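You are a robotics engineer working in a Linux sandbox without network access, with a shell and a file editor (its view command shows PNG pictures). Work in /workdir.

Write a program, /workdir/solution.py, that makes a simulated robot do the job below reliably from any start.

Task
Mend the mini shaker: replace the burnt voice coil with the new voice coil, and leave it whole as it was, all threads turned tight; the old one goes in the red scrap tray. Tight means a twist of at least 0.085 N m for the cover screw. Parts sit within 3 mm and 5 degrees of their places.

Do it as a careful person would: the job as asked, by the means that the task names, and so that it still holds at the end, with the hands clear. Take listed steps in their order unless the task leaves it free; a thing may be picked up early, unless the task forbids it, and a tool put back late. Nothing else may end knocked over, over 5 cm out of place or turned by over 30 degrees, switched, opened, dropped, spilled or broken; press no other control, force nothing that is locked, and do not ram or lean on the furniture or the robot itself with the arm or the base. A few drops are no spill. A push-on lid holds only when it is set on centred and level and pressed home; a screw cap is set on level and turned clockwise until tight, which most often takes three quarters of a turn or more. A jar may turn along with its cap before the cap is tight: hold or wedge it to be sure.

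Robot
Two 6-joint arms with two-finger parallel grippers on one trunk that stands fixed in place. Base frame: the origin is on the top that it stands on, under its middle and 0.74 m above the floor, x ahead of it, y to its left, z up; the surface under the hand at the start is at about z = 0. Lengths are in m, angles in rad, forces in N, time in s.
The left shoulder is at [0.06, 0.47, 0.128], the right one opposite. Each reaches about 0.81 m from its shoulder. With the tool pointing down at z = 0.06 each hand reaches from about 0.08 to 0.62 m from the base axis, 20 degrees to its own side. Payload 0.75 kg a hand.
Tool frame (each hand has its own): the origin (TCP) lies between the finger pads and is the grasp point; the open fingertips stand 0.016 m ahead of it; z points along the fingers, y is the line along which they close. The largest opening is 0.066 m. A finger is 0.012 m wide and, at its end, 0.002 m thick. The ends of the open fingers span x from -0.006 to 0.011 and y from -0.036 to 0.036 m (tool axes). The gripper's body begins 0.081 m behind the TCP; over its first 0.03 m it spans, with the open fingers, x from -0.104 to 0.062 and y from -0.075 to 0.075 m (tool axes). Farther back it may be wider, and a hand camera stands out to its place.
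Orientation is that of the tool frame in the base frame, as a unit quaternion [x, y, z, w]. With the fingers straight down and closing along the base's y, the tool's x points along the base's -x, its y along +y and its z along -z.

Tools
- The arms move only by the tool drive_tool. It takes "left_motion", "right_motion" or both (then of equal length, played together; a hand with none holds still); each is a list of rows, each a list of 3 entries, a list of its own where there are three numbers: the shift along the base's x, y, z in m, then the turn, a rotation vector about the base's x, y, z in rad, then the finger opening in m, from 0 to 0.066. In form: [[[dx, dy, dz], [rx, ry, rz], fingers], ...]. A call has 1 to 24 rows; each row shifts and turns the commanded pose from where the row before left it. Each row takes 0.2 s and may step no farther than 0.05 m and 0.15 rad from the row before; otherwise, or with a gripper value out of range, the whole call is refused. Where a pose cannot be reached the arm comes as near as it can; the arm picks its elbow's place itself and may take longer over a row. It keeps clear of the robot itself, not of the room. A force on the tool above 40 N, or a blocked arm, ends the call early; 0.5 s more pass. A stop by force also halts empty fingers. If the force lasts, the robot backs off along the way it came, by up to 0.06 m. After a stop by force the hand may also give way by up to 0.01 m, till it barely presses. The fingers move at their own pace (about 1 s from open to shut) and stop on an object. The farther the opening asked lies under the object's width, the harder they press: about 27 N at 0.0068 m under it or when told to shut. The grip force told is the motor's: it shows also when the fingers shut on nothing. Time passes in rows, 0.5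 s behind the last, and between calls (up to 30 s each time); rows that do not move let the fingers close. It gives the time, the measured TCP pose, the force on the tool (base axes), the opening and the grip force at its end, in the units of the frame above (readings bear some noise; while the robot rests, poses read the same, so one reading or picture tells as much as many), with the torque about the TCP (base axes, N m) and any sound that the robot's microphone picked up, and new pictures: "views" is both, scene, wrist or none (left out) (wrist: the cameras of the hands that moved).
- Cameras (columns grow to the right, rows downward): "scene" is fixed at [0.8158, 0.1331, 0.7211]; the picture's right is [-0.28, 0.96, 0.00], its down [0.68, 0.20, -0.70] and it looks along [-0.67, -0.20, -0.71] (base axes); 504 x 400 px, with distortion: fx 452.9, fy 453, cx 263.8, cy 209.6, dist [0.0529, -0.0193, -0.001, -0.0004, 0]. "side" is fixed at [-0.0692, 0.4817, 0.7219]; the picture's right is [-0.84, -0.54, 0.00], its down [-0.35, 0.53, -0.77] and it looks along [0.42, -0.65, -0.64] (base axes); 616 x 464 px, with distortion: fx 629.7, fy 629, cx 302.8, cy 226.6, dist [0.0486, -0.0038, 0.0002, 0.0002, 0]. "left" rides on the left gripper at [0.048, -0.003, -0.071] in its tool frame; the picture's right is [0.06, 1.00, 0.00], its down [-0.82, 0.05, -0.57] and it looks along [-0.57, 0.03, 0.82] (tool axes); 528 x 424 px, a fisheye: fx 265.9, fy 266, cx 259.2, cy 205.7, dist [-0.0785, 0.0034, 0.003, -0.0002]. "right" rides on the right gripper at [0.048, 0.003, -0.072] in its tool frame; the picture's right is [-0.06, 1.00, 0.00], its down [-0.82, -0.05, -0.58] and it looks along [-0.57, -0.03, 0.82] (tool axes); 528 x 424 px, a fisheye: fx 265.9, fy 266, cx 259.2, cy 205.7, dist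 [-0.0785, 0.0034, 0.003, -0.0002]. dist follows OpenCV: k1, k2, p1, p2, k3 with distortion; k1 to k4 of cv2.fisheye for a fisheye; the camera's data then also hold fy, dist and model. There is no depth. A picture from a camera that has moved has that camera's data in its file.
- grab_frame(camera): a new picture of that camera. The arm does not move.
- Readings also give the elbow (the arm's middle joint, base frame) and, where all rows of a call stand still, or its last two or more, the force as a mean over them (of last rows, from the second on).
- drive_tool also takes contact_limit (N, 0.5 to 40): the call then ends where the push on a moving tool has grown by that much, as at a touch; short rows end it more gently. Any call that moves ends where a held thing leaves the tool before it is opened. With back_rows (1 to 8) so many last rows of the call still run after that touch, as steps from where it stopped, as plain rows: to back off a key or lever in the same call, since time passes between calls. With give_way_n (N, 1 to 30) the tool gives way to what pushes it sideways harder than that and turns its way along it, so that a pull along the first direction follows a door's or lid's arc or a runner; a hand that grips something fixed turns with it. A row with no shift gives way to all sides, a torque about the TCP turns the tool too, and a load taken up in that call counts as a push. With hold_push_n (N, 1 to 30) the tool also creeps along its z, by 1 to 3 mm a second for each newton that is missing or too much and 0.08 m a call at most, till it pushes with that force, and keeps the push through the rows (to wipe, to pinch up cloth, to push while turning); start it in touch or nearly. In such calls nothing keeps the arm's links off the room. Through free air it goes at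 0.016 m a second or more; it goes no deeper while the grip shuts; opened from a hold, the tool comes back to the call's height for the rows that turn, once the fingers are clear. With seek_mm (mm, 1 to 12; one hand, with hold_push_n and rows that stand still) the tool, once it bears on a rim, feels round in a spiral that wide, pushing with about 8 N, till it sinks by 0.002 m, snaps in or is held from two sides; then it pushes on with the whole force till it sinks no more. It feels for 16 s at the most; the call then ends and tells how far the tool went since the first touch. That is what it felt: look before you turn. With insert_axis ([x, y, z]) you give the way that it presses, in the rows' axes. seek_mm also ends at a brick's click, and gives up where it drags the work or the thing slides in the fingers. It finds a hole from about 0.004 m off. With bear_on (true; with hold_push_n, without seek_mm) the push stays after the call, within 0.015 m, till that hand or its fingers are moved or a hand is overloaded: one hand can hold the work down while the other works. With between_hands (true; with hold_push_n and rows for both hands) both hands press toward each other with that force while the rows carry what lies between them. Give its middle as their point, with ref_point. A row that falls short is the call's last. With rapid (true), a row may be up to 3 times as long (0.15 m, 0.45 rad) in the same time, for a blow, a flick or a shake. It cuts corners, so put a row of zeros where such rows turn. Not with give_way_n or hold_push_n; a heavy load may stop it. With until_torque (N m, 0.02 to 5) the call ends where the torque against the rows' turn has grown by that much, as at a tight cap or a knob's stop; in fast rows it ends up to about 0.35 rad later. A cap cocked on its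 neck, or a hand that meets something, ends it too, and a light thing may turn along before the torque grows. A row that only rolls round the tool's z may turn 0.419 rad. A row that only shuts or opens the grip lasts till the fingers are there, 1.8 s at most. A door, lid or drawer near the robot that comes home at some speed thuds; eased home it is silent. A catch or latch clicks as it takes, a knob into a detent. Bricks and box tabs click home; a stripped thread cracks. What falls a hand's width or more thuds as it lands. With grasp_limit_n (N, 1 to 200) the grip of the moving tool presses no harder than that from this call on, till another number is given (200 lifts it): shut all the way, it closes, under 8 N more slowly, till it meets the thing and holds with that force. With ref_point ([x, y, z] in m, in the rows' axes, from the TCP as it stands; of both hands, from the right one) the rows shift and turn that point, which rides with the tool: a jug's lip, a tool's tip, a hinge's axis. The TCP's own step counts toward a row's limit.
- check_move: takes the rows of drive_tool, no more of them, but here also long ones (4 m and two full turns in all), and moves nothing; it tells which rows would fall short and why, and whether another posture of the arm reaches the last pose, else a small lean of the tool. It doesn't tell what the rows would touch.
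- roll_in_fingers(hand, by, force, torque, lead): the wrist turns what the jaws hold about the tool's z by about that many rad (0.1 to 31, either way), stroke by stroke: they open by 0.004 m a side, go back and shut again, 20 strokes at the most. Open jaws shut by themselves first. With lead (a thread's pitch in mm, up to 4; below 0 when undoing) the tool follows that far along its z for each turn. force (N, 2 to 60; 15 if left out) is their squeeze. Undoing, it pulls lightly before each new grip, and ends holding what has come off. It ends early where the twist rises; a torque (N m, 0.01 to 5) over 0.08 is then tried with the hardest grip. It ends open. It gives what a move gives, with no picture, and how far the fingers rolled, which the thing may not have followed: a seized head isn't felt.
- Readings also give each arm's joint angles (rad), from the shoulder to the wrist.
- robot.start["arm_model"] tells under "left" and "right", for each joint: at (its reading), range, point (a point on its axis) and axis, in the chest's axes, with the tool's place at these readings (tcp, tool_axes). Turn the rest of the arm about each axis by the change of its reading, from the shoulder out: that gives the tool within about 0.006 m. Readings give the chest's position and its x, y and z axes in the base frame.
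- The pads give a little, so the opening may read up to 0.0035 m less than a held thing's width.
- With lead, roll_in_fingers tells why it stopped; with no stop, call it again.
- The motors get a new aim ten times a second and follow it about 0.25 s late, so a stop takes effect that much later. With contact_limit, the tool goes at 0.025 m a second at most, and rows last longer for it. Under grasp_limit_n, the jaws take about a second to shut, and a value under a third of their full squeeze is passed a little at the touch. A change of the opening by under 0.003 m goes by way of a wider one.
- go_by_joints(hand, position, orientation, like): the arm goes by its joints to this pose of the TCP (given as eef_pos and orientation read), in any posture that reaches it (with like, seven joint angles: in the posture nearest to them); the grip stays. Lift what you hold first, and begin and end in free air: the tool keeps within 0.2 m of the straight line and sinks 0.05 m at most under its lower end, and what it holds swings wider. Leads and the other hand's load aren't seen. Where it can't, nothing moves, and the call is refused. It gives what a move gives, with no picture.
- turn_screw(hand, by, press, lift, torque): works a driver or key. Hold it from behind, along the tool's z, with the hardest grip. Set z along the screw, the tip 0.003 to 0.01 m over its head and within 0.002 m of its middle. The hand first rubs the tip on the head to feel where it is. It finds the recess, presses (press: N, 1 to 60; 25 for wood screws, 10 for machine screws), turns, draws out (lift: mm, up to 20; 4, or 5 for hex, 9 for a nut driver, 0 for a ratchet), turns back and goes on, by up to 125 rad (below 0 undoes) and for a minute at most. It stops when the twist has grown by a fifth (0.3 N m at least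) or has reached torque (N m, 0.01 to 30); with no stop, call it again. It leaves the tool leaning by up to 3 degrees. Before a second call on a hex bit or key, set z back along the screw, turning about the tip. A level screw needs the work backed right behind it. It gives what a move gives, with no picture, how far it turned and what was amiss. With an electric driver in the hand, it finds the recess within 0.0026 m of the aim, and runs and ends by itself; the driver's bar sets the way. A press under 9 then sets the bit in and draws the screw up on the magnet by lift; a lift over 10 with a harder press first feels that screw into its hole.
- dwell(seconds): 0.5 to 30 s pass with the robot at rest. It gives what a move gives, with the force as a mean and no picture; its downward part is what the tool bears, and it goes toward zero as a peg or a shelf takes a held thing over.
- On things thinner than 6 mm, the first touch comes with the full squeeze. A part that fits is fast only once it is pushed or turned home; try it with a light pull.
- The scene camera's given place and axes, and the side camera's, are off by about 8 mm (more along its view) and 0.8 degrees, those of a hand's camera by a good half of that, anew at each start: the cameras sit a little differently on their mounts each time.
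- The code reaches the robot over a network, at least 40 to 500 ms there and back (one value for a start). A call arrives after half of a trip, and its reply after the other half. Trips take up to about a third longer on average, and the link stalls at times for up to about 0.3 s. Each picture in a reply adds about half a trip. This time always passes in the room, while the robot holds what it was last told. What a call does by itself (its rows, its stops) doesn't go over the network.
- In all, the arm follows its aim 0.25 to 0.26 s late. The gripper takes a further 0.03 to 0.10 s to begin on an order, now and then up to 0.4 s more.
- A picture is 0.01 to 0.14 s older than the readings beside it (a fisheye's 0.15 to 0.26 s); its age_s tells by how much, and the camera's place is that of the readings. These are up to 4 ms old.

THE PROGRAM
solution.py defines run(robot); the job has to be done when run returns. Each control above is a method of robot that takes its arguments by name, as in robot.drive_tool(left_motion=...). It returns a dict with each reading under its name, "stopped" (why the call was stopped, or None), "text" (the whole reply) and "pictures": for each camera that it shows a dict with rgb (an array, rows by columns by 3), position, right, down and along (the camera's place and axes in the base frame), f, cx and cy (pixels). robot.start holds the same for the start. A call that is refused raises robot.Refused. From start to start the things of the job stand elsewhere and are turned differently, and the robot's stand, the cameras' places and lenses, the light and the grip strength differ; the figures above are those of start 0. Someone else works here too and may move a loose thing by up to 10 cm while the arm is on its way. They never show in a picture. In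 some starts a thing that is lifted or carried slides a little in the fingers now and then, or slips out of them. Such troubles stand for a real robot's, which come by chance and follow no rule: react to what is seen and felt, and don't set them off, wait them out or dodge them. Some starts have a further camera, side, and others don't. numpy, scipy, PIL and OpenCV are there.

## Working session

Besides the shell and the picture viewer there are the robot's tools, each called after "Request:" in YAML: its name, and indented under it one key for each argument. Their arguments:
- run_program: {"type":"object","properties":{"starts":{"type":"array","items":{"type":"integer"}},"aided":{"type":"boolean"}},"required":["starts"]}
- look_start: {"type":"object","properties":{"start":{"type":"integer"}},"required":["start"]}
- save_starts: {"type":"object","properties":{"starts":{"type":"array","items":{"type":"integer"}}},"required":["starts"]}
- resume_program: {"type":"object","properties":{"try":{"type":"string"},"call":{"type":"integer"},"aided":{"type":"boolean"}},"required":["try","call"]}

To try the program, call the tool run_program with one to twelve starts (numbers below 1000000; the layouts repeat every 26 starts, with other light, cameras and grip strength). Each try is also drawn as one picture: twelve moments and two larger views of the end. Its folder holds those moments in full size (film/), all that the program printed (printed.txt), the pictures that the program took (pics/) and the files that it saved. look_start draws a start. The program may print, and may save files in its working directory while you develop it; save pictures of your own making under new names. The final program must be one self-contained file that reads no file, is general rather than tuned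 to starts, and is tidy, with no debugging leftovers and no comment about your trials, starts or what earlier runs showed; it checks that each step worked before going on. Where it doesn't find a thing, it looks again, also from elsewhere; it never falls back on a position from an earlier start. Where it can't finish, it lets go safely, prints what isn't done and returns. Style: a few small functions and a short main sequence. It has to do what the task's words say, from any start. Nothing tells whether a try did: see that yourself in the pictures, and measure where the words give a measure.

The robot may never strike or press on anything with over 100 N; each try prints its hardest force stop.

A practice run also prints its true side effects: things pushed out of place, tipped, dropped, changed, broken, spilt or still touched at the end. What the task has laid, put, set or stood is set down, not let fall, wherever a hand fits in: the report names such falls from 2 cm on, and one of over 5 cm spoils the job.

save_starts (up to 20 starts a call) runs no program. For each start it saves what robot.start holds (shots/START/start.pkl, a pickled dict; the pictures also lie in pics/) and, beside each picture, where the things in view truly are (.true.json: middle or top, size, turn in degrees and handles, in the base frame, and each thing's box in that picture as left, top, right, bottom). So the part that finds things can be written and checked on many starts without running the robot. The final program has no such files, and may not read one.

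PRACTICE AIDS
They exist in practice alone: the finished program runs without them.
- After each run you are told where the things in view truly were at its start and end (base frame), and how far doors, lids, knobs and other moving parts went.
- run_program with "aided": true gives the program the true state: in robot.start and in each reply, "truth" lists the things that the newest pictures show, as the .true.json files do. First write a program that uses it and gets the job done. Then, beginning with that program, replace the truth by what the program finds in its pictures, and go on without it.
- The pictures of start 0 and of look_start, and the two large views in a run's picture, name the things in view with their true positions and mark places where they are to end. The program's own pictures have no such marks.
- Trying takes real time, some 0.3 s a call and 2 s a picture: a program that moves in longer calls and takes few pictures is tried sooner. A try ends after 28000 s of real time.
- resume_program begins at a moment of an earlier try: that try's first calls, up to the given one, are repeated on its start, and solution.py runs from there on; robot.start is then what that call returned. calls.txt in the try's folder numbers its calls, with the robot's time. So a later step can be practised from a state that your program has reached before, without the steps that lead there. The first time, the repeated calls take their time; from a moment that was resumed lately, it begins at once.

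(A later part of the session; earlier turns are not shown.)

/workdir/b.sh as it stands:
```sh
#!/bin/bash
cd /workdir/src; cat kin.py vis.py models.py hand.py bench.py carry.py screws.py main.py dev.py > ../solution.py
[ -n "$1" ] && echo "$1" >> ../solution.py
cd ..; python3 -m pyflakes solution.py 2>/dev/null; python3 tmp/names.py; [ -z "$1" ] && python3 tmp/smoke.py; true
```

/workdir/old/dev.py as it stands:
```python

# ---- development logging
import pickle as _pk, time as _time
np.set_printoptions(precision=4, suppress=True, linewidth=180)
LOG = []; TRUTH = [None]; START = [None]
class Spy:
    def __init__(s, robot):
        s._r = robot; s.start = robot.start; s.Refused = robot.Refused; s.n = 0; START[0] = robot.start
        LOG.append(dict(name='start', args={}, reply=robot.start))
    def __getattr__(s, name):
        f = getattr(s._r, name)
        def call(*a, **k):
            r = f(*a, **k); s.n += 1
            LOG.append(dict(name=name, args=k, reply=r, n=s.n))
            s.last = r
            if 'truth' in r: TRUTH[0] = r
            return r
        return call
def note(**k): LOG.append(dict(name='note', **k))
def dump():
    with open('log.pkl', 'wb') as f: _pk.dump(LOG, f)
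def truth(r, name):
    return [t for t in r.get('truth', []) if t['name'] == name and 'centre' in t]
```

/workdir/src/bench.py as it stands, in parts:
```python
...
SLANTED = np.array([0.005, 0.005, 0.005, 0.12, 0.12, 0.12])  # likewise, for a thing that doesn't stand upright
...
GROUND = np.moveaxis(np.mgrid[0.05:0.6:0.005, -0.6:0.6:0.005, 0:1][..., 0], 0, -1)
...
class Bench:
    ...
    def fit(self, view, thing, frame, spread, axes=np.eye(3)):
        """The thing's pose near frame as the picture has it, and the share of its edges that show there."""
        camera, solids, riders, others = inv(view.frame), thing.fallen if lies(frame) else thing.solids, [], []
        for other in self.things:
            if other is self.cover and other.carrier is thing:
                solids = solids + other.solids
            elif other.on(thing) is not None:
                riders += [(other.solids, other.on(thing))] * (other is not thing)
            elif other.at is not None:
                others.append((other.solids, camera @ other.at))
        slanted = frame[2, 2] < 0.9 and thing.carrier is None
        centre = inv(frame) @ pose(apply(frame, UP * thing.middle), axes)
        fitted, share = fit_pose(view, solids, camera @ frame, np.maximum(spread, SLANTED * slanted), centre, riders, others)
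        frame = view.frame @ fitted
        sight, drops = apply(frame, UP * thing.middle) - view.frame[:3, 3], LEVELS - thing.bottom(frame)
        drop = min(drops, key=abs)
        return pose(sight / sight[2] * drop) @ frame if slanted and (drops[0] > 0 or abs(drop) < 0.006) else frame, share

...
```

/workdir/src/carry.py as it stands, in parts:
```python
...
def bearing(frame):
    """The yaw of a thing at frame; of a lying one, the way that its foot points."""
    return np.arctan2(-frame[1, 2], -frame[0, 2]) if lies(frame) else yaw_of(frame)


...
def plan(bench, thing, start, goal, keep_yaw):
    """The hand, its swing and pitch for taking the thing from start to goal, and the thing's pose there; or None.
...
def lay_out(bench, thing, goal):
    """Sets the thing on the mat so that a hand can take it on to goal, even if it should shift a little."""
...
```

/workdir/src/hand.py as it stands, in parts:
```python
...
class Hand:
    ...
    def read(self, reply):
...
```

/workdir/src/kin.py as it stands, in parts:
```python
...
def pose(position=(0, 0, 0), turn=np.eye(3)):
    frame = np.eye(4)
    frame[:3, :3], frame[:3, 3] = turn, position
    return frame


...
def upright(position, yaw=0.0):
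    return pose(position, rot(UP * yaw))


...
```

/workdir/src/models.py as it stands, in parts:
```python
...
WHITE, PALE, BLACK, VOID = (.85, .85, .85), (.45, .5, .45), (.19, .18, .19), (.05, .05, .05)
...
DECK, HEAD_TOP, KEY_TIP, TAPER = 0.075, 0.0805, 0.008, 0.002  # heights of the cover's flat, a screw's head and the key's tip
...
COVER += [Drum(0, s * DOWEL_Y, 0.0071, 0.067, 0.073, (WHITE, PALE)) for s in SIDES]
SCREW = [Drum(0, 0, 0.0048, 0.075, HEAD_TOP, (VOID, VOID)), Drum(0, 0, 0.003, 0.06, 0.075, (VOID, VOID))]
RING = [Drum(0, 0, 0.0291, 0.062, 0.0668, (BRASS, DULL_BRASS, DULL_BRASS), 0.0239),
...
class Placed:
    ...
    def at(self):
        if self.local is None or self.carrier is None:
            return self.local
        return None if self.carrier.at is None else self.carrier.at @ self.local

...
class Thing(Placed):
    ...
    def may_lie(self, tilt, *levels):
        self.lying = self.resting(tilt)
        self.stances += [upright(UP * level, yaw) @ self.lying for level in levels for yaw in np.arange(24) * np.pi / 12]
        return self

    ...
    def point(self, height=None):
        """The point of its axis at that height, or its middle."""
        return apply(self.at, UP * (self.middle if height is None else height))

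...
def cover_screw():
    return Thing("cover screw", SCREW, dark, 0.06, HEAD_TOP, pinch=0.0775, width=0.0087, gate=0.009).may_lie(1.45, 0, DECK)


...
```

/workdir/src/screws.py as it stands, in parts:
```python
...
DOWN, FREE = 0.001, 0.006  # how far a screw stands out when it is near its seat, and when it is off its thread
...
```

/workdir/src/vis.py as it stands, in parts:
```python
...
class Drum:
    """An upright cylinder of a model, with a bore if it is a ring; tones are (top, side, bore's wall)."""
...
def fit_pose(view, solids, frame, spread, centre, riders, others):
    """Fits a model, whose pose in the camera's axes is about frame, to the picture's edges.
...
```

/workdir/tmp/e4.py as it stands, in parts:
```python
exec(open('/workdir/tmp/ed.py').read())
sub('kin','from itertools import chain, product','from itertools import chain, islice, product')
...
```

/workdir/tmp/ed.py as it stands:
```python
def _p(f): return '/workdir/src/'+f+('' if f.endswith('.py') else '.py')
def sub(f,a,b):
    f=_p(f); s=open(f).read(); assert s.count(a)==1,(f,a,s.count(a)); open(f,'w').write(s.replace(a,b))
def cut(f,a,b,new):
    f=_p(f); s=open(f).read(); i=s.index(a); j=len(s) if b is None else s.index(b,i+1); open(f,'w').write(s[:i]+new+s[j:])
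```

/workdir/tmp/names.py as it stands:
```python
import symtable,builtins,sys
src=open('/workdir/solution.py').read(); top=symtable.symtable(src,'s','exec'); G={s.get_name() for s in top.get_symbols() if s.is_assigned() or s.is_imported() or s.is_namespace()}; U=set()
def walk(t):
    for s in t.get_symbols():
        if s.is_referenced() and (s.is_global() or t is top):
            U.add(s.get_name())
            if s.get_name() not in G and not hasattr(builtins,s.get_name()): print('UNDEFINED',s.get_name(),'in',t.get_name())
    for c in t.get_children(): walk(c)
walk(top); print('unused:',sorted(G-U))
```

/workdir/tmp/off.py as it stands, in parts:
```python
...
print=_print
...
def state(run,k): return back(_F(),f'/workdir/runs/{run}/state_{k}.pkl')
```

```bash
cd /workdir && cat src/screws.py src/dev.py
```

```text
# ---------------------------------------------------------------- the screws

STROKE, STROKES, ASTRIDE = 5.4, 16, 0.018
DOWN, FREE = 0.001, 0.006  # how far a screw stands out when it is near its seat, and when it is off its thread
ALONG = np.array([0.0003, 0.0003, 0.003, 0.001, 0.001, 0.001])  # how far off a screw's pose may be
SWEEP, PRESS, TIGHT = 0.8, 4.0, 0.15
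KEY_PITCHES = (0.55, 0.6, 0.5, 0.65, 0.45, 0.7, 0.75)


class Missing(Trouble):
    pass


def rise(screw):
    return screw.local[2, 3]


def astride(hand, screw, yaw):
    """The tool's pose with the fingertips beside the screw's head."""
    tips = screw.point(0.0777 - rise(screw) / 2)
    return hand.leaning(hanging(tips, yaw) @ pose(-TIPS), tips)


def approach(bench, screw):
    hand = bench.nearest(screw)[0]
    bench.find(bench.shaker, hand)
    bench.go(hand, astride(hand, screw, hand.heading(screw.point())) @ pose(-0.015 * UP), ASTRIDE)
    hand.relax()
    return hand


def face(hand, swing):
    """Rolls the open fingers till they are turned by swing from the arm's heading."""
    angle = wrap(yaw_of(hand.at) - hand.heading(hand.at[:3, 3])) - swing
    if abs(angle) > 0.01:
        hand.roll(angle, until_torque=0.25)


def gauge(bench, hand, screw):
    """How far the screw stands out, as seen from over the middle of the shaker."""
    outward = np.arctan2(*(screw.point() - bench.shaker.point())[1::-1])
    face(hand, np.clip(wrap(outward - hand.heading(screw.point())), -STROKE / 2, STROKE / 2))
    view = hand.look()
    if not bench.track(view, bench.shaker, np.array([1, 1, 0.2, 0.2, 0.2, 1]) * FRESH):
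        raise Trouble("the shaker has been moved")
    fits = [bench.fit(view, screw, raised(screw.at, height - rise(screw)), ALONG) for height in (0.001, 0.003, 0.005)]
    frame, share = max(fits, key=lambda fit: fit[1])
    if share < THERE:
        raise Missing("a cover screw isn't in its hole")
    screw.local[2, 3] = (inv(bench.cover.at) @ frame)[2, 3]
    return rise(screw)


def stroke(hand, screw, angle):
    """Turns the screw with the fingertips."""
    face(hand, angle / 2)
    hand.settle(astride(hand, screw, hand.heading(screw.point()) + angle / 2), 0.0008, 0.0012 + max(rise(screw), 0) / 3)
    if 0.006 < hand.open_to(0.0) < 0.011:
        hand.roll(angle)
    if not 0.006 < hand.width < 0.011:
        raise Trouble("the fingers have lost a cover screw")
    hand.open_to(ASTRIDE)


def spin(bench, screw, angle, near_end, spare):
    """Strokes the screw round till its height has been near the end for so many spare strokes."""
    hand = approach(bench, screw)
    for _ in range(STROKES):
        spare -= near_end(gauge(bench, hand, screw))
        stroke(hand, screw, angle)
        if not spare:
            return hand.move(raised(hand.at, HOVER), 0.01)
    raise Trouble("a cover screw doesn't follow the fingers")


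def undo(bench, screw):
    spin(bench, screw, -STROKE, lambda height: height > FREE - 0.001, 3)


def fetch(bench, screw):
    """Seeks a screw that has jumped out of the cover, and sets it back into its hole."""
    hole = np.r_[screw.local[:2, 3], FREE]
    screw.local = screw.carrier = None
    try:
        bring(bench, screw, bench.shaker, hole)
    finally:
        if screw.carrier in bench.hands:
            recover(bench)
        screw.local, screw.carrier = pose(hole), bench.cover


def run_in(bench, screw):
    """Runs the screw down to its seat, where the fingers may roll off its head."""
    try:
        spin(bench, screw, STROKE, lambda height: height < DOWN, 2)
    except Missing:
        recover(bench)
        fetch(bench, screw)
        raise
    except Trouble:
        if rise(screw) > DOWN:
            raise
        recover(bench)


def keyed(hand, hold, tip, swing):
    """The tool's pose, with the key at hold in it, that has the key upright and its tip at that point."""
    return facing(pose(tip - UP * KEY_TIP) @ inv(hold), tip, hand.heading(tip) + swing)


def take_key(bench):
    """Takes the key, pitched so that its tip is in the camera's view and both screws are within reach."""
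    key = bench.key
    bench.find(key)
    hand = bench.nearest(key)[0]
    swing = np.pi * round((hand.heading(key.point()) - yaw_of(key.at)) / np.pi)
    for stretch, pitch in product((FIRM, STRETCH), KEY_PITCHES):
        hold = inv(gripping(key, key.at, swing, pitch)) @ key.at
        swung = [keyed(hand, hold, screw.point(HEAD_TOP + 0.006), SWEEP) for screw in bench.screws]
        if hand.reaches(*swung, stretch=stretch) and hand.reaches(key.at @ inv(hold)):
            bench.holder.set(bench.holder.at)
            return pick(bench, hand, key, lambda: gripping(key, key.at, swing, pitch))
    raise Trouble("the screws are out of the key's reach")


def find_tip(view, tip):
    """Where the key's tip, standing on the cover near that point, truly is, by the end of its one dark facet; or None."""
    facing = unit((view.frame[:3, 3] - tip) * [1, 1, 0])
    aside, beyond = np.mgrid[-80:81, -80:101] * 1e-4
    ground = tip + aside[..., None] * np.cross(UP, facing) - beyond[..., None] * facing
    shade = view.sample(view.project(ground + 0.0025 * facing + TAPER * UP)).mean(-1)
    facet = ndimage.gaussian_filter(np.float32((np.abs(aside) > 0.0014) | (beyond < 0)), 6)[50:-50, 50:-50]
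    _, likeness, _, (column, row) = cv2.minMaxLoc(cv2.matchTemplate(shade, facet, cv2.TM_CCOEFF_NORMED))
    return ground[row + 30, column + 30] if likeness > 0.75 else None


def feel_tip(bench):
    """Stands the key on the cover to learn just where its tip is. Gives whether that has shown.

    First it is held beside the shaker, where its shaft doesn't mirror the white cover.
    """
    key, shaker, hand = bench.key, bench.shaker, bench.key.carrier
    axes = rot(UP * (hand.heading(shaker.point()) + SWEEP))
    aim = lambda height, aside=0.0: keyed(hand, key.local, shaker.point(DECK + height) + axes @ [-0.028, aside, 0], SWEEP)
    hover(bench, hand, shaker, lambda: aim(0.03, 0.07))
    hand.move(aim(0.03))
    hand.move(aim(0.006), 0.01)
    hand.lower(aim(-0.004))
    hand.relax()
    view = hand.look()
    if not bench.track(view, shaker, LEVEL):
        raise Trouble("the shaker has been moved")
    tip = find_tip(view, np.r_[key.point(KEY_TIP)[:2], shaker.point(DECK)[2]])
    if tip is not None:
        pinch = key.point(key.pinch)
        frame = turned(key.at, pinch, np.cross(unit(key.point(KEY_TIP) - pinch), unit(tip - pinch)))
        key.set(pose(tip - apply(frame, UP * KEY_TIP)) @ frame, hand)
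    hand.move(aim(0.013), 0.005)
    return tip is not None


def swing_key(hand, aim, miss):
    """Swings the key clockwise, lightly pressed into the socket. Gives where it ended, and whether the screw is tight."""
    seat, twists, lead = miss(), [0.0, 0.0], 0.002
    offset = seat - lead * UP
    for swing in np.linspace(SWEEP, -SWEEP, 21)[1:]:
        hand.move(aim(swing, offset), free=False)
        twists.append(hand.twist)
        seat[2], lead = min(seat[2], miss()[2]), np.clip(lead + 0.0002 * (PRESS - hand.push), 0.001, 0.004)
        offset = np.r_[(offset - 0.3 * (miss() - seat))[:2], max(seat[2] - lead, -0.007)]
        if np.mean(twists[-3:]) > TIGHT or np.hypot(*miss()[:2]) > 0.004:
            break
    return swing, np.mean(twists[-3:]) > TIGHT and np.hypot(*miss()[:2]) < 0.003


def tap_key(hand, aim, miss):
    """Taps the key on the screw's head, here and there. Gives whether its tip has sunk into the socket."""
    for aside in SPIRAL:
        hand.settle(hand.arched(aim(SWEEP, aside), 0.004), 0.0005, 0.001)
        hand.lower(aim(SWEEP, aside))
        if miss()[2] < -0.0002:
            return True
    return False


def tighten(bench, screw):
    """Sets the key into the screw and swings it; afresh, till the twist is there."""
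    key = bench.key
    aim = lambda swing, offset: keyed(hand, key.local, screw.point(HEAD_TOP) + offset, swing)
    miss = lambda: key.point(KEY_TIP) - screw.point(HEAD_TOP)
    for _ in range(5):
        if key.carrier is None:
            take_key(bench)
        hand = key.carrier
        if not feel_tip(bench) or apply(key.local, UP * key.pinch)[2] > PAD[2] + 0.007:
            return_key(bench)
            continue
        bench.go(hand, aim(SWEEP, 0.007 * UP))
        swing, tight = swing_key(hand, aim, miss) if tap_key(hand, aim, miss) else (SWEEP, False)
        hand.move(aim(swing + 0.1, miss()), free=False)
        hand.move(aim(swing + 0.1, 0.008 * UP), 0.004, free=False)
        if tight:
            return
    raise Trouble("the key won't take hold in a cover screw")


def return_key(bench):
    key, place = bench.key, Placed(np.eye(4), bench.holder)
    if key.carrier is None and not sits(bench, bench.find(key), key, place):
        take_key(bench)
    if key.carrier:
        put(bench, key, place)


# ---- development logging
import pickle as _pk, time as _time, traceback as _tb
np.set_printoptions(precision=2, suppress=True, linewidth=180)
LOG = []; DEV = {}; _print = print
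def say(*a):
    r = DEV.get('spy')
    with open('say.txt', 'a') as f: _print('[%d %.0f]' % (r.n, r.t) if r else '', *a, file=f)
def mm(g): return np.r_[g[:3]*1e3, np.degrees(g[3:])].round(1)
class Spy:
    def __init__(s, robot):
        s._r = robot; s.start = robot.start; s.Refused = robot.Refused; s.n = 0; s.t = 0; s.truth = robot.start.get('truth', []); DEV['spy'] = s
    def __getattr__(s, name):
        f = getattr(s._r, name)
        def call(*a, **k):
            s.n += 1; r = f(*a, **k); s.t = r.get('time', s.t)
            LOG.append(dict(name=name, args=k, n=s.n, reply={x: y for x, y in r.items() if x != 'pictures'}))
            if r.get('truth'): s.truth = r['truth']
            if r.get('stopped'): say('STOPPED', r['stopped'])
            snd = [l for l in r.get('text', '').split('\n') if 'sound' in l.lower() or 'heard' in l.lower()]
            if snd: say('SOUND', snd)
            return r
        return call
def truth(name): return [(np.round(np.array(t['centre'])*1e3).tolist(), t['yaw'], t['tilt']) for t in DEV['spy'].truth if t['name'] == name and 'centre' in t]
def _snap(b): return [(t.at if isinstance(t.carrier, Hand) else t.local, b.things.index(t.carrier) if isinstance(t.carrier, Thing) else None) for t in b.things]
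_look = Hand.look
def _looked(self, *a, **k):
    v = _look(self, *a, **k); v.n = DEV['spy'].n + DEV.get('base', 0)
    LOG.append(dict(name='look', n=v.n, side=self.side, at=self.at, mount=self.mount, width=self.width, things=_snap(DEV['bench']))); v.entry = LOG[-1]; return v
Hand.look = _looked
_drive = Hand.drive
def _driven(self, steps, grip=None, **k):
    import sys; f = sys._getframe(1); who = []
    while f and len(who) < 6: who.append(f.f_code.co_name); f = f.f_back
    try: return _drive(self, steps, grip, **k)
    finally:
        try: slack = self.slack
        except Exception: slack = np.zeros(6)
        LOG[-1].update(side=self.side, at=self.at, slack=slack, sag=self.sag.copy(), q=self.q.copy(), who=[w for w in who if w not in ('send', 'g', '_lowered')], things=_snap(DEV['bench']), N=DEV['spy'].n + DEV.get('base', 0))
Hand.drive = _driven
_fit = Bench.fit
def _fitted(self, view, thing, frame, spread, *a, **k):
    f, share = _fit(self, view, thing, frame, spread, *a, **k); m = pose(UP * thing.middle)
    LOG.append(dict(name='fit', n=view.n, thing=self.things.index(thing), axes=a, before=frame, after=f, share=share, spread=spread, view=view.frame, things=_snap(self)))
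    say('  fit', thing.name, '%.2f' % share, 'at', (apply(f, UP*thing.middle)*1e3).round(1), 'yaw %.0f tilt %.1f' % (np.degrees(yaw_of(f)), np.degrees(np.arccos(min(1, f[2,2])))), 'moved', mm(gap(f @ m, frame @ m)))
    return f, share
Bench.fit = _fitted
_init = Bench.__init__
def _inited(self, robot): DEV['bench'] = self; _init(self, robot)
Bench.__init__ = _inited
def keep(tag):
    b = DEV['bench']
    objs = b.hands + b.things
    enc = lambda v: ('ref', objs.index(v)) if any(v is o for o in objs) else v
    st = dict(objs=[{k: enc(v) for k, v in o.__dict__.items() if k not in ('robot', 'chain', 'solids', 'fallen', 'skin', 'colour', 'stances', 'standing', 'lying')} for o in objs],
              bench={k: enc(v) for k, v in b.__dict__.items() if k in ('busy', 'bare')}, start={k: v for k, v in DEV['start'].items() if k != 'truth'}, n=DEV['spy'].n + DEV.get('base', 0))
    _pk.dump(st, open(f'state_{tag}.pkl', 'wb')); say('KEPT', tag, st['n'])
def back(robot, path):
    st = _pk.load(open(path, 'rb')); robot.start = DEV['start'] = st['start']; b = Bench(robot); objs = b.hands + b.things; DEV['base'] = st['n']
    dec = lambda v: objs[v[1]] if isinstance(v, tuple) and len(v) == 2 and isinstance(v[0], str) and v[0] == 'ref' else v
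    for o, d in zip(objs, st['objs']): o.__dict__.update({k: dec(v) for k, v in d.items() if k not in ('foot', 'top', 'radius', 'pinch', 'middle', 'gate', 'opening') and not (k == 'width' and isinstance(o, Thing))})
    b.__dict__.update({k: dec(v) for k, v in st['bench'].items()})
    if b.bare is not None: b.bare = np.pad(b.bare, ((0, GROUND.shape[0] - b.bare.shape[0]), ((GROUND.shape[1] - b.bare.shape[1]) // 2,) * 2))
    return b
def dev(main):
    def run(robot):
        DEV['start'] = robot.start; t0 = _time.process_time()
        try: main(Spy(robot))
        except Exception: say(_tb.format_exc()); _print(_tb.format_exc()[-300:])
        finally:
            say('END cpu %.0f' % (_time.process_time() - t0)); _pk.dump(LOG, open('log.pkl', 'wb'))
    return run
def _wrap(name):
    f = globals().get(name)
    if f is None: return
    def g(*a, **k):
        r = f(*a, **k)
        if name != 'plan' or r and a[2] is not None and np.allclose(a[2], a[1].at): say(name, *[x.name for x in a if isinstance(x, Thing)], '->', r if name != 'plan' else (r[0].side, np.round(r[1:3], 2), 'to', (r[3][:3, 3] * 1e3).round(), 'yaw %.0f' % np.degrees(bearing(r[3]))))
        return r
    globals()[name] = g
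for _n in ('plan', 'gauge', 'sits', 'pick', 'sink', 'tighten', 'recover', 'lay_out', 'fetch', 'set_down', 'tap_key'): _wrap(_n)
_swing = swing_key
_find_tip = find_tip
def find_tip(view, tip):
    r = _find_tip(view, tip); R = rot(UP * yaw_of(DEV['bench'].right.at)); say('TIP', None if r is None else (R.T @ (r - DEV['bench'].key.point(KEY_TIP)) * 1e3).round(1)); return r
def swing_key(hand, aim, miss):
    T = []; m0 = miss()
    def m(): T.append((DEV['spy'].n, hand.twist, miss()[2], hand.push)); return miss()
    r = _swing(hand, aim, m); T = np.array(sorted({t[0]: t for t in T}.values()))
    say('SWING', np.round(r, 2), 'from', (m0 * 1e3).round(1), 'to', (miss() * 1e3).round(1), '\n    tw', ' '.join('%d' % round(100 * t) for t in T[:, 1]), '\n    z ', ' '.join('%.1f' % (1e3 * t) for t in T[:, 2]), '\n    F ', ' '.join('%d' % round(t) for t in T[:, 3])); return r
_lower = Hand.lower
def _lowered(self, target, *a, **k):
    m = mm(gap(self.at, target)); r = _lower(self, target, *a, **k); say('lowered from', m[:3], 'miss', mm(gap(self.at, target))[:3], 'F %d' % self.push); return r
Hand.lower = _lowered
_attempt = attempt
def print(*a):
    say('PRINT', *a)
    if not str(a[0]).startswith('Trouble'): _print(*a)
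    else: say('   in', ' > '.join(f.name for f in _tb.extract_tb(__import__('sys').exc_info()[2]) if f.name not in ('g', 'attempt', '_driven', '_lowered')))
def attempt(robot, bench, step, *things):
    DEV['step'] = k = DEV.get('step', -1) + 1
    if k < DEV.get('skip', 0) or k in DEV.get('omit', ()) or k > DEV.get('last', 99) and step is not withdraw: return True
    say('STEP', k, step.__name__); r = _attempt(robot, bench, step, *things)
    if r and k < 15: keep(str(k + 1))
    return r
_run = run
def omit(*ks): DEV['omit'] = ks
def last(k): DEV['last'] = k
def resume(run_dir, k):
    """goes on with step k from the state kept in that run"""
    def main(robot):
        b = back(robot, f'/workdir/runs/{run_dir}/state_{k}.pkl'); DEV['skip'] = k
        real = globals()['Bench']
        class Same:
            wake, survey = real.wake, real.survey
            def __new__(cls, robot): globals()['Bench'] = real; return b
        globals()['Bench'] = Same; _run(robot)
    return dev(main)
run = dev(_run)
```

```bash
cd /workdir && cat src/hand.py; cat tmp/s2.py tmp/off.py
```

```text
# ---------------------------------------------------------------- one hand

WIDE = 0.066
FIRM, STRETCH = 0.565, 0.602  # how far the wrist is taken from the shoulder for fine work, and at most
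BENT, STRAIGHT = 0.3, 0.12  # how far the wrist is kept bent in plans, and at least; a straight one can't be steered
FINGER = np.array([[.03, .05, -.028], [.01718, .0212, -.0285], [.00853, .00033, .01647], [-.00131, -.00008, .01544],
                   [-.02719, .00722, -.05456]])  # a shut finger's outline as the camera sees it, in the tool frame
GIRTH = np.array([[-.0165, -.002, .009, .003], [.028, -.018, .018, .022], [.055, -.028, .03, .05], [.058, -.028, .07, .075],
                  [.079, -.028, .07, .075], [.081, -.104, .07, .075]])  # behind the TCP: least x, most x, a finger's thickness
BULK = np.array([[x, 0, -behind] for behind, least, most, _ in GIRTH for x in (least, most)])
PAD = np.array([0.003, 0.0, 0.009])  # the point between the pads that is put on a thing
TIPS = np.array([0.0033, 0.0, 0.016])
SHOULDER, ROLL = np.eye(6)[[1, 5]]
NOISE = np.repeat([0.03, 3.0], 3)  # the variance of a pose's reading, over that of a joint's
TOUCH = 6.0  # a push that the joints' friction alone seldom shows
PLAY = np.array([0.001, 0.0115, 0.006, 0.0, 0.0, 0.0])  # half the joints' dead bands


class Trouble(Exception):
    pass


class Hand:
    """An arm with its camera. Poses are true ones: the readings, corrected by what the camera has seen."""

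    def __init__(self, robot, side):
        self.robot, self.side = robot, side
        self.chain = Chain(robot.start, side)
        self.offsets, self.fix = np.zeros(6), np.eye(4)
        self.wrist = apply(inv(self.chain.tool), self.chain.points[4])
        self.sag, self.play, self.grip = np.zeros(6), PLAY, WIDE
        self.pitch = 0.0  # the tool's, when it last took a thing
        self.read(robot.start)
        self.command = self.chain.forward(self.q)
        self.mount = self.told_mount = inv(self.command) @ View(robot.start["pictures"][side]).frame
        self.mounts = []  # what each picture says of the mount, until the hand is calibrated

    def read(self, reply):
        self.width = reply[self.side + "_gripper_width"]
        self.q = np.array(reply[self.side + "_joint angles"])[self.chain.used]
        tool, jacobian = self.chain.jacobian(self.q)
        self.push = reply[self.side + "_contact_force"][2]  # upward
        self.twist = -tool[:3, 2] @ reply[self.side + "_wrist_torque"]  # against a clockwise turn
        told = pose(reply[self.side + "_eef_pos"], Rotation.from_quat(reply[self.side + "_orientation"]).as_matrix())
        self.q += jacobian.T @ np.linalg.solve(jacobian @ jacobian.T + np.diag(NOISE), gap(told, tool))
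        return reply

    @property
    def at(self):
        return self.fix @ self.chain.forward(self.q + self.offsets)

    @property
    def slack(self):
        """How far each joint's command is ahead of the joint, its sag aside."""
        return self.chain.inverse(self.command, self.q) - self.q - self.sag

    def heading(self, point):
        return np.arctan2(*(np.asarray(point) - self.chain.shoulder)[1::-1])

    def outward(self, point):
        """The axis about which the fingers swing away from the shoulder there."""
        return rot(UP * self.heading(point)) @ [0, -1, 0]

    def distance(self, point):
        return np.hypot(*(np.asarray(point) - self.chain.shoulder)[:2])

    def joints_for(self, target, seed=None, stretch=STRETCH, bend=STRAIGHT):
        """The joint readings at which the tool is truly at target, or None if it can't get there."""
        target = inv(self.fix) @ target
        if np.linalg.norm(apply(target, self.wrist) - self.chain.shoulder) > stretch:
            return None
        if seed is None:
            seed = np.array([self.heading(target[:3, 3]) * self.chain.axes[0, 2], 0.3, 1.1, 0.0, 1.6, 0.0])
        q = self.chain.inverse(target, seed + self.offsets)
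        if np.abs(gap(target, self.chain.forward(q))).max() > 1e-5 or q[4] < bend:
            return None
        q = wrap(q - self.offsets)
        return q if (q > self.chain.limits[:, 0] + 0.04).all() and (q < self.chain.limits[:, 1] - 0.04).all() else None

    def reaches(self, *targets, stretch=STRETCH):
        return all(self.joints_for(target, None, stretch, BENT) is not None for target in targets)

    def leaning(self, target, pivot=None, stretch=STRETCH):
        """Target, leant outward about pivot as little as the arm needs to get there; None if that is too much."""
        pivot = target[:3, 3] if pivot is None else pivot
        leant = (turned(target, pivot, self.outward(pivot) * lean) for lean in np.arange(0, 0.8, 0.025))
        return next((frame for frame in leant if self.reaches(raised(frame, 0.004), frame, stretch=stretch)), None)

    def jump(self, q):
        """Goes by the joints, which also makes the commanded pose a known one."""
        target = self.chain.forward(q)
        self.read(self.robot.go_by_joints(hand=self.side, position=target[:3, 3].tolist(), like=np.insert(q, 2, 0.0).tolist(),
                                          orientation=Rotation.from_matrix(target[:3, :3]).as_quat().tolist()))
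        self.command = target

    def drive(self, steps, grip=None, **options):
        self.grip = self.grip if grip is None else grip
        rows = [[step[:3].tolist(), step[3:].tolist(), float(self.grip)] for step in steps]
        reply = self.read(self.robot.drive_tool(**{self.side + "_motion": rows}, **options))
        if reply["stopped"] or "out of reach" in reply["text"]:
            self.command = self.chain.forward(self.q + self.sag)
            raise Trouble(f"the {self.side} hand was {reply['stopped'] or 'at the end of its reach'}")
        for step in steps:
            self.command = nudge(self.command, step)

    def send(self, aims, grip=None, **options):
        """Commands the joints along aims."""
        frames = [self.command] + [self.chain.forward(q + self.sag) for q in aims]
        self.drive([gap(after, before) for before, after in zip(frames, frames[1:])], grip, **options)

    def roll(self, angle, **options):
        """Rolls the tool round the middle of the fingertips, which the wrist keeps in its place."""
        aims, count = [self.q + self.slack], int(np.ceil(abs(angle) / 0.41))
        place = apply(self.chain.forward(aims[0]), TIPS)
        for _ in range(count):
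            q = aims[-1] + ROLL * self.chain.handed * angle / count
            tool, points, axes = self.chain.links(q)
            tips = apply(tool, TIPS)
            q[3:5] += np.linalg.lstsq(np.cross(axes, tips - points)[3:5].T, place - tips, rcond=None)[0]
            aims.append(q)
        self.send(aims[1:], rapid=True, **options)

    def open_to(self, grip):
        self.drive([np.zeros(6)], grip)
        return self.width

    def move(self, target, stride=0.03, grip=None, free=True, wiggle=True):
        """A straight move, with each joint's dead band taken up first. Through free air, it learns the joints' sag."""
        goal = None if target is None else self.joints_for(target)
        if goal is None:
            raise Trouble(f"a place is out of the {self.side} hand's reach")
        begin, roll = self.at, ROLL * (goal - self.q)
        whole = gap(self.fix @ self.chain.forward(goal - roll + self.offsets), begin)
        count = int(1 + max(np.linalg.norm(whole[:3]) / stride, (np.linalg.norm(whole[3:]) + abs(roll[5])) / 0.11))
        path, aims, slack = [self.q], [], self.slack
        for k in range(1, count + 1):
            q = self.joints_for(nudge(begin, whole * k / count), path[-1] - roll * (k - 1) / count)
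            path.append(path[-1] + (goal - path[-1]) / (count + 1 - k) if q is None else q + roll * k / count)
            change = path[-1] - path[-2]
            slack = np.where(np.abs(change) > 0.0006 / count, np.sign(change) * self.play, np.clip(slack, -self.play, self.play))
            aims += [path[0] + slack] * (k == 1) + [path[-1] + slack]
        aims += [aims[-1] + 0.03 * ROLL, aims[-1]] * wiggle
        for first in range(0, len(aims), 24):
            self.send(aims[first:first + 24], grip)
        if free:
            self.learn(self.q - path[0], slack)

    def learn(self, change, slack):
        """Puts the dead bands right after a move: a long one shifts them, a short one only the edge that it met."""
        moved = (np.sign(change) == np.sign(slack)) & (np.abs(change) > 0.003)
        side = np.sign(np.where(moved, slack, self.slack))
        error = self.slack - np.where(moved, slack, np.clip(self.slack, -self.play, self.play))
        if np.abs(change[1:3]).max() > 0.1:
            self.sag = self.sag + error
        else:
            self.sag, self.play = self.sag + error / 2, np.clip(self.play + side * error / 2, 0, 2 * PLAY)

    def relax(self, grip=None):
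        self.send([self.q], grip)

    def trim(self, target):
        """Takes out a small sideways miss with the wrist alone, whose joints have next to no dead band."""
        weight = np.array([1, 1, 0.1, 0.02, 0.02, 0.02])
        jacobian = self.chain.jacobian(self.q + self.offsets)[1][:, 3:] * weight[:, None]
        aim = self.q + np.r_[0, 0, 0, np.linalg.lstsq(jacobian, gap(target, self.at) * weight, rcond=None)[0]]
        self.send([aim, aim + 0.03 * ROLL, aim])
        self.sag[3:] += self.slack[3:]

    def settle(self, target, aside=0.0004, height=0.001, tries=7):
        for _ in range(tries):
            miss = gap(target, self.at)
            if abs(miss[2]) > height or np.hypot(*miss[:2]) > 0.003 or np.linalg.norm(miss[3:]) > 0.02:
                self.move(target, 0.01)
            elif np.hypot(*miss[:2]) > aside or np.abs(self.slack).max() > 0.005:
                self.trim(target)
            else:
                break

    def arched(self, target, height):
        """Target, raised by the shoulder joint alone."""
        point = target[:3, 3]
        return turned(target, self.chain.shoulder, self.outward(point) * height / self.distance(point))

    def lower(self, target):
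        """Sinks towards target in short steps, till it is held up or is well past.

        The first steps are made by the shoulder joint alone, which keeps the line best.
        """
        left = lambda: self.at[2, 3] - target[2, 3]
        begin, lever = self.q, self.chain.jacobian(self.q)[1][2, 1]
        top = height = left()
        while left() > -0.002 and left() - height < (0.0015 if self.push > TOUCH else 0.009):
            height = min(height, left()) - 0.002
            if top - left() < 0.006:
                aim = begin + SHOULDER * ((height - top) / lever - np.sign(lever) * self.play)
                self.send([aim, aim + 0.03 * ROLL, aim])
            else:
                self.move(raised(target, height), free=False)

    def fingers(self, opening=None):
        """The two fingers' outlines in the tool frame."""
        half = FINGER + [0, (self.width if opening is None else opening) / 2, 0]
        return [half * [1, sign, 1] for sign in (-1, 1)]

    def look(self):
        view = View(self.robot.grab_frame(camera=self.side)["pictures"][self.side])
        if self.mounts is not None:
            self.mounts.append(self.find_mount(view))
            self.mount = max(self.mounts, key=lambda found: found[1])[0]
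        return self.mask(view)

    def mask(self, view):
        """Gives the picture its true pose, and marks what the fingers hide."""
        view.frame = self.at @ self.mount
        cover = np.zeros(view.hidden.shape, np.uint8)
        for finger, edge in zip(self.fingers(), (-99, 999)):
            line = np.vstack([np.linspace(a, b, 8) for a, b in zip(finger, finger[1:])])
            line = view.pixels(apply(inv(self.mount), line))
            corners = np.vstack([line, [line[-1, 0], 999], [edge, 999], [edge, line[0, 1]]])
            cv2.fillPoly(cover, [np.round(corners).astype(np.int32)], 1)
        view.hidden |= ndimage.binary_dilation(cover, iterations=2)
        return view

    def find_mount(self, view):
        """Where the camera truly sits on the hand, from the open fingers' edges; and the share of them found."""
        runs = [(1, 0.15, 0.92, 14), (2, 0.18, 0.82, 10), (3, 0.04, 0.7, 18)]
        points, along = [], []
        for finger, sign in zip(self.fingers(), (-1, 1)):
            for k, begin, end, count in runs:
                points.append(finger[k] + np.linspace(begin, end, count)[:, None] * (finger[k + 1] - finger[k]))
                along.append(np.tile(sign * unit(finger[k + 1] - finger[k]), (count, 1)))
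        points, along, step = np.vstack(points), np.vstack(along), np.zeros(6)
        seen = lambda step, points: view.pixels(apply(inv(nudge(self.told_mount, step)), points))
        for reach in (32, 20, 12, 6, 3, 2):
            pixels = seen(step, points)
            normals = unit(seen(step, points + 1e-4 * along) - pixels)[:, ::-1] * [1, -1]
            offset, strength = find_edges(view, pixels, normals, np.full((len(points), 3), -0.4), reach)
            misfit = lambda step: np.r_[(((seen(step, points) - pixels) * normals).sum(1) - offset) * (strength > 0.4),
                                        step / np.repeat([0.004, 0.005], 3) * 0.15]
            result = least_squares(misfit, step, loss="cauchy", f_scale=max(0.4, reach / 5), x_scale=1e-3)
            step = result.x
        return nudge(self.told_mount, step), np.mean((strength > 0.4) & (np.abs(result.fun[:-6]) < 0.7))

    def calibrate(self, sightings, anchor):
        """Finds the joints' offsets from sightings (joint readings, pose in the camera's axes) of one level thing.

        With an anchor, the hand's poses are then reckoned so that the thing stands there. Gives the thing's pose.
        """
        middle, sightings = pose(UP * 0.06), [(q, self.mount @ seen) for q, seen in sightings]
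        spot = lambda values: upright([values[6], values[7], 0], values[8])

        def misfit(values):
            misses = [gap(self.chain.forward(q + values[:6]) @ seen @ middle, spot(values) @ middle) for q, seen in sightings]
            return np.r_[(misses / np.repeat([0.0007, 0.006], 3)).ravel(), values[:6] / 0.03]

        first = self.chain.forward(sightings[0][0]) @ sightings[0][1]
        values = least_squares(misfit, np.r_[self.offsets, first[:2, 3], yaw_of(first)], loss="soft_l1", x_scale=0.01).x
        self.offsets = values[:6]
        self.fix = np.eye(4) if anchor is None else anchor @ inv(spot(values))
        return self.fix @ spot(values)
exec(open('/workdir/tmp/lib.py').read())
ims=[]
for run,ns in (('045_start74',(458,491)),('041_start53',(483,511))):
    b,V=load(run)
    for v in V:
        if v.n not in ns: continue
        restore(b,v.fits[-1]['things'])
        for s in b.screws: s.local=s.carrier=None
        s=b.screws[0]; b.spot(v,s); cam=inv(v.frame)
        others=[(o.solids,cam@o.at) for o in b.around(s)]
        P,px,N,ch=outline(v,s.solids,cam@s.at,others); off,st=find_edges(v,px,N,ch,2); ok=(st>.25)&(abs(off)<.8); c=v.project(s.point()).round()
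        ims.append(draw(v,[(px[ok],(0,255,0)),(px[~ok],(0,0,255))],np.r_[c-35,c+35],6))
sheet(ims,4)
import pickle,sys,os
os.chdir('/workdir/tmp')
for f in 'kin vis models hand bench carry screws main dev'.split(): exec(open(f'/workdir/src/{f}.py').read())
print=_print
def say(*a): pass
class _F: pass
def state(run,k): return back(_F(),f'/workdir/runs/{run}/state_{k}.pkl')
```

```bash
cd /workdir && cat > tmp/e5.py <<'EOF'
exec(open('/workdir/tmp/ed.py').read())
sub('models', "Drum(0, 0, 0.003, 0.06, 0.075, (VOID, VOID))]", "Drum(0, 0, 0.0027, 0.06, 0.075, (VOID, VOID))]")
sub('models', "may_lie(1.45, 0, DECK)", "may_lie(1.43, 0, DECK)")
sub('bench', """        fitted, share = fit_pose(view, solids, camera @ frame, np.maximum(spread, SLANTED * slanted), centre, riders, others)
""", """        spread = np.maximum(spread, SLANTED) if slanted and thing not in self.screws else spread
        fitted, share = fit_pose(view, solids, camera @ frame, spread, centre, riders, others)
""")
EOF
python tmp/e5.py && ./b.sh && cat tmp/lib.py | head -60 && python tmp/s2.py
```

```text
unused: ['DOWEL_Y', '_', 'last', 'omit', 'resume', 'truth']
Not done: finding the shaker, looking over the bench, undoing the first screw, undoing the second screw, taking the cover off, taking the flexure ring out, scrapping the burnt coil, fitting the new coil, fitting the flexure ring, fitting the cover, running the first screw in, running the second screw in, tightening the first screw, tightening the second screw, putting the key back.
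screw, undoing the second screw, taking the cover off, taking the flexure ring out, scrapping the burnt coil, fitting the new coil, fitting the flexure ring, fitting the cover, running the first screw in, running the second screw in, tightening the first screw, tightening the second screw, putting the key back.
[30 0] END cpu 5

import pickle,sys,glob,json,os
from PIL import Image
for f in ('kin','vis','models','hand','bench'): exec(open(f'/workdir/src/{f}.py').read())
np.set_printoptions(precision=2, suppress=True, linewidth=200)
def mm(g): return np.r_[g[:3]*1e3, np.degrees(g[3:])].round(1)
class _R: start=pickle.load(open('/workdir/shots/0/start.pkl','rb'))
def load(run):
    """bench, views (each with .entry, .fits)"""
    run=run if run.startswith('/') else '/workdir/runs/'+run
    L=pickle.load(open(run+'/log.pkl','rb')); b=Bench(_R); V=[]
    files=sorted((f for f in glob.glob(run+'/pics/*.json') if not os.path.basename(f).startswith('000') and 'true' not in f), key=lambda f:int(os.path.basename(f).split('_')[0]))
    looks=[e for e in L if e['name']=='look']; files=files[-len(looks):]
    for e,f in zip(looks,files):
        d=json.load(open(f)); d['rgb']=np.array(Image.open(f[:-4]+'png').convert('RGB')); v=View(d); v.entry=e; v.n=e['n']; v.file=f
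        v.fits=[x for x in L if x['name']=='fit' and x['n']==e['n']]
        h=b.right if e['side']=='right' else b.left; h.mount=e['mount']; h.width=e['width']; h.mask(v)
        v.frame=v.fits[0]['view'] if v.fits else e['at']@e['mount']; V.append(v)
    return b,V
def restore(b,things):
    for t,(f,c) in zip(b.things,things): t.local=f; t.carrier=None if c is None else b.things[c]
def draw(v,pts=(),box=None,sc=1,shade=True):
    rgb=v.rgb.copy()
    if shade: rgb[v.hidden]=rgb[v.hidden]*.7+[0,0,.3]
    im=cv2.resize((rgb[:,:,::-1].clip(0,1)*255).astype(np.uint8),None,fx=sc,fy=sc,interpolation=cv2.INTER_CUBIC if sc>1 else cv2.INTER_AREA)
    for p,c in pts:
        for q in p: cv2.circle(im,tuple(np.round((q+.5)*sc-.5).astype(int)),1 if sc>1.5 else 0,c,-1)
    if box is not None:
        im=cv2.copyMakeBorder(im,1500,1500,1500,1500,cv2.BORDER_CONSTANT); b=(np.array(box)*sc+1500).astype(int); im=im[b[1]:b[3],b[0]:b[2]].copy()
    cv2.putText(im,str(v.n),(3,14),0,.5,(0,255,255),1)
    return im
def show(b,v,t,frame,half=90,sc=2):
    t.set(frame,t.carrier); cam=inv(v.frame); w=[t]+[b.cover]*(b.cover.carrier is t); m=sum((p.fallen if frame[2,2]<.5 else p.solids for p in w),[]); others=[(o.solids,cam@o.at) for o in b.things if o.at is not None and o not in w]
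    P,px,N,ch=outline(v,m,cam@frame,others); off,st=find_edges(v,px,N,ch,2); c=np.round(v.project(apply(frame,UP*t.middle))).clip(0,528)
    ok=(st>.25)&(abs(off)<.8)
    return draw(v,[(px[ok],(0,255,0)),(px[~ok],(0,0,255))],None if half is None else np.r_[c-half,c+half],sc)
def showfit(b,v,f,half=90,sc=2):
    restore(b,f['things']); t=b.things[f['thing']]
    im=show(b,v,t,f['after'],half,sc); cv2.putText(im,'%s %.2f'%(t.name,f['share']),(45,14),0,.5,(0,255,255),1); return im
def sheet(ims,cols,name='/workdir/tmp/m.png'):
    h=max(i.shape[0] for i in ims); w=max(i.shape[1] for i in ims); W=np.zeros((h*((len(ims)+cols-1)//cols),w*cols,3),np.uint8)
    for j,i in enumerate(ims): W[j//cols*h:j//cols*h+i.shape[0],j%cols*w:j%cols*w+i.shape[1]]=i
    cv2.imwrite(name,W)
```

View /workdir/tmp/m.png

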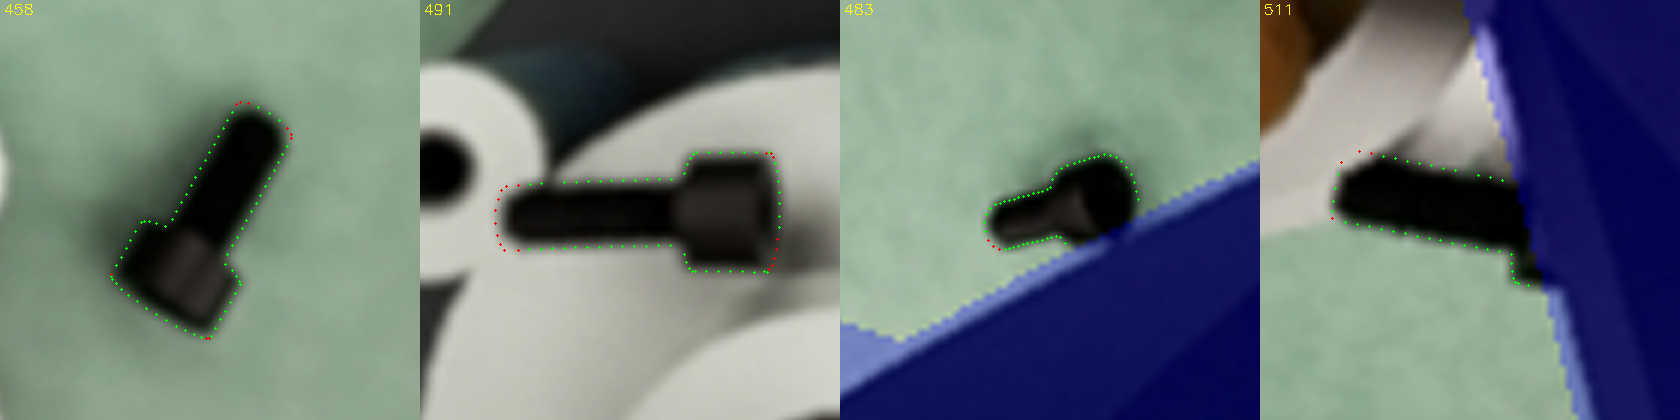

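```bash
cd /workdir && cat > tmp/e6.py <<'EOF'
exec(open('/workdir/tmp/ed.py').read())
sub('models', "Drum(0, 0, 0.0027, 0.06, 0.075, (VOID, VOID))]", "Drum(0, 0, 0.0026, 0.0607, 0.075, (VOID, VOID))]")
EOF
python tmp/e6.py && cat > tmp/p1.py <<'EOF'
exec(open('/workdir/tmp/off.py').read())
import time
rng=np.random.default_rng(0)
for run,k in (('045_start74',10),('041_start53',10),('045_start64',10),('045_start69',10),('045_start76',10),('045_start71',10)):
    b=state(run,k); s=b.screws[0]; print(run,'shaker',b.shaker.point().round(3))
    hole=np.r_[s.local[:2,3],FREE]; goal=b.shaker.at@pose(hole)
    s.carrier=None
    for i in range(8):
        while True:
            p=b.shaker.point()*[1,1,0]+np.r_[rng.uniform(-.2,.2,2),0]
            ij=np.round((p[:2]-GROUND[0,0,:2])/.005).astype(int)
            if 0<=ij[0]<GROUND.shape[0] and b.bare[ij[0],ij[1]] and p[0]>.15: break
        s.local=upright(p,rng.uniform(-3.14,3.14))@s.lying
        t=time.process_time(); w=plan(b,s,s.at,goal,False); t1=time.process_time()-t
        r='direct %s %s'%(w[0].side,np.round(w[1:3],2)) if w else None
        if not w:
            t=time.process_time()
            def transfer(bench,thing,place,keep_yaw=False):
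                w=plan(bench,thing,thing.at,place.at,keep_yaw)
                if w: DEV['w']=w
                return bool(w)
            try: lay_out(b,s,goal); w=DEV['w']; r='via %s %s to %s'%(w[0].side,np.round(w[1:3],2),w[3][:3,3].round(2))
            except Trouble as e: r=str(e)
            r+=' (%.1f s)'%(time.process_time()-t)
        print('  ',p[:2].round(2),'%4.0f'%np.degrees(bearing(s.at)),'%.1f s'%t1,r)
EOF
timeout 560 python tmp/p1.py
```

```text
045_start74 shaker [ 0.22 -0.01  0.04]
   [ 0.27 -0.1 ]   15 0.3 s via right [3.14 0.6 ] to [ 0.35  0.   -0.01] (57.3 s)
   [0.38 0.04]  -97 0.1 s direct left [0.  0.5]
   [0.24 0.17]  -66 0.1 s direct left [0.  0.4]
   [ 0.24 -0.09]  152 0.8 s via right [0.  0.4] to [ 0.44  0.07 -0.01] (20.6 s)
   [0.29 0.05] -138 0.1 s direct left [0.  0.5]
   [0.17 0.19]   -7 0.1 s direct left [0.  0.5]
   [0.29 0.05] -112 0.1 s direct left [0.  0.5]
   [ 0.17 -0.15] -100 0.1 s direct left [0.  0.4]
041_start53 shaker [ 0.31 -0.04  0.04]
   [ 0.32 -0.11]  175 0.0 s direct right [0.  0.7]
   [ 0.24 -0.  ]  122 0.4 s there is no room for the cover screw (127.9 s)
   [0.27 0.12]   82 0.3 s direct left [0.  0.2]
   [ 0.36 -0.21]  -60 0.0 s direct right [0.  0.4]
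   [ 0.43 -0.14]  -45 0.1 s direct right [0.  0.3]
   [ 0.17 -0.06]  -73 0.3 s via left [0. 0.] to [ 0.14 -0.07 -0.01] (8.1 s)
   [ 0.21 -0.22]  146 0.0 s direct right [0.  0.7]
   [ 0.19 -0.2 ] -151 0.0 s direct right [0.  0.6]
045_start64 shaker [ 0.23 -0.01  0.04]
   [0.15 0.06]   72 0.4 s via left [ 0.  -0.4] to [ 0.11  0.19 -0.01] (0.9 s)
   [ 0.41 -0.07]   38 0.0 s direct right [0.  0.6]
   [0.28 0.16]  159 0.0 s direct left [0.  0.7]
   [ 0.41 -0.01]  153 0.2 s via right [0. 0.] to [ 0.36  0.05 -0.01] (0.6 s)
   [ 0.41 -0.03]  -87 0.1 s direct left [0.  0.4]
   [ 0.35 -0.05]  -96 0.4 s via right [0. 0.] to [ 0.35  0.   -0.01] (0.6 s)
   [0.32 0.16]   41 0.1 s direct left [0.  0.5]
   [0.32 0.16]  -12 0.2 s direct left [0.  0.2]
045_start69 shaker [ 0.28 -0.09  0.04]
   [0.44 0.04]  173 0.2 s via left [3.14 0.1 ] to [ 0.14 -0.03 -0.01] (0.2 s)
   [0.18 0.03]  -28 0.6 s via left [0. 0.] to [ 0.2  -0.03 -0.01] (1.0 s)
   [ 0.19 -0.07]  159 0.5 s via right [3.14 0.1 ] to [ 0.14 -0.03 -0.01] (0.1 s)
   [ 0.38 -0.04]   10 0.3 s via right [0. 0.] to [ 0.35 -0.28 -0.01] (0.4 s)
   [ 0.37 -0.28]  -87 0.0 s direct right [0.  0.6]
   [0.29 0.08]   24 0.0 s direct left [0.  0.6]
   [ 0.42 -0.26]  124 0.3 s via right [3.14 0.1 ] to [ 0.35 -0.31 -0.01] (0.4 s)
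   [0.25 0.1 ] -158 0.1 s direct left [0.  0.5]
045_start76 shaker [0.3  0.05 0.04]
   [ 0.2  -0.06]  -40 0.1 s direct left [0.  0.3]
   [ 0.19 -0.1 ]  104 0.0 s direct right [0.  0.7]
   [0.42 0.07]  104 0.2 s via left [0. 0.] to [ 0.13  0.2  -0.01] (0.4 s)
   [0.16 0.01]  -32 0.6 s via right [ 0.  -0.2] to [ 0.17  0.03 -0.01] (6.3 s)
   [0.21 0.13]  -20 0.0 s direct left [0.  0.7]
   [ 0.22 -0.04]  -49 0.5 s via right [3.14 0.  ] to [ 0.12  0.02 -0.01] (0.2 s)
   [0.24 0.25]  114 0.2 s via left [3.14 0.7 ] to [ 0.16  0.29 -0.01] (1.3 s)
   [0.17 0.2 ]  -68 0.0 s direct left [0.  0.3]
045_start71 shaker [ 0.33 -0.11  0.04]
   [ 0.18 -0.04] -103 0.0 s direct left [0.  0.7]
   [ 0.19 -0.15]  -32 0.0 s direct right [0.  0.6]
   [ 0.2 -0.1] -172 0.4 s via right [0. 0.] to [ 0.12 -0.16 -0.01] (0.2 s)
   [0.16 0.08] -154 0.1 s direct left [0.  0.5]
   [ 0.25 -0.24] -118 0.1 s direct right [0.  0.2]
   [ 0.2  -0.08] -143 0.5 s via right [3.14 0.  ] to [ 0.13 -0.13 -0.01] (0.1 s)
   [ 0.32 -0.01]   64 0.3 s there is no room for the cover screw (101.4 s)
   [ 0.42 -0.28]  142 0.2 s via right [0. 0.] to [ 0.45 -0.16 -0.01] (1.4 s)
```

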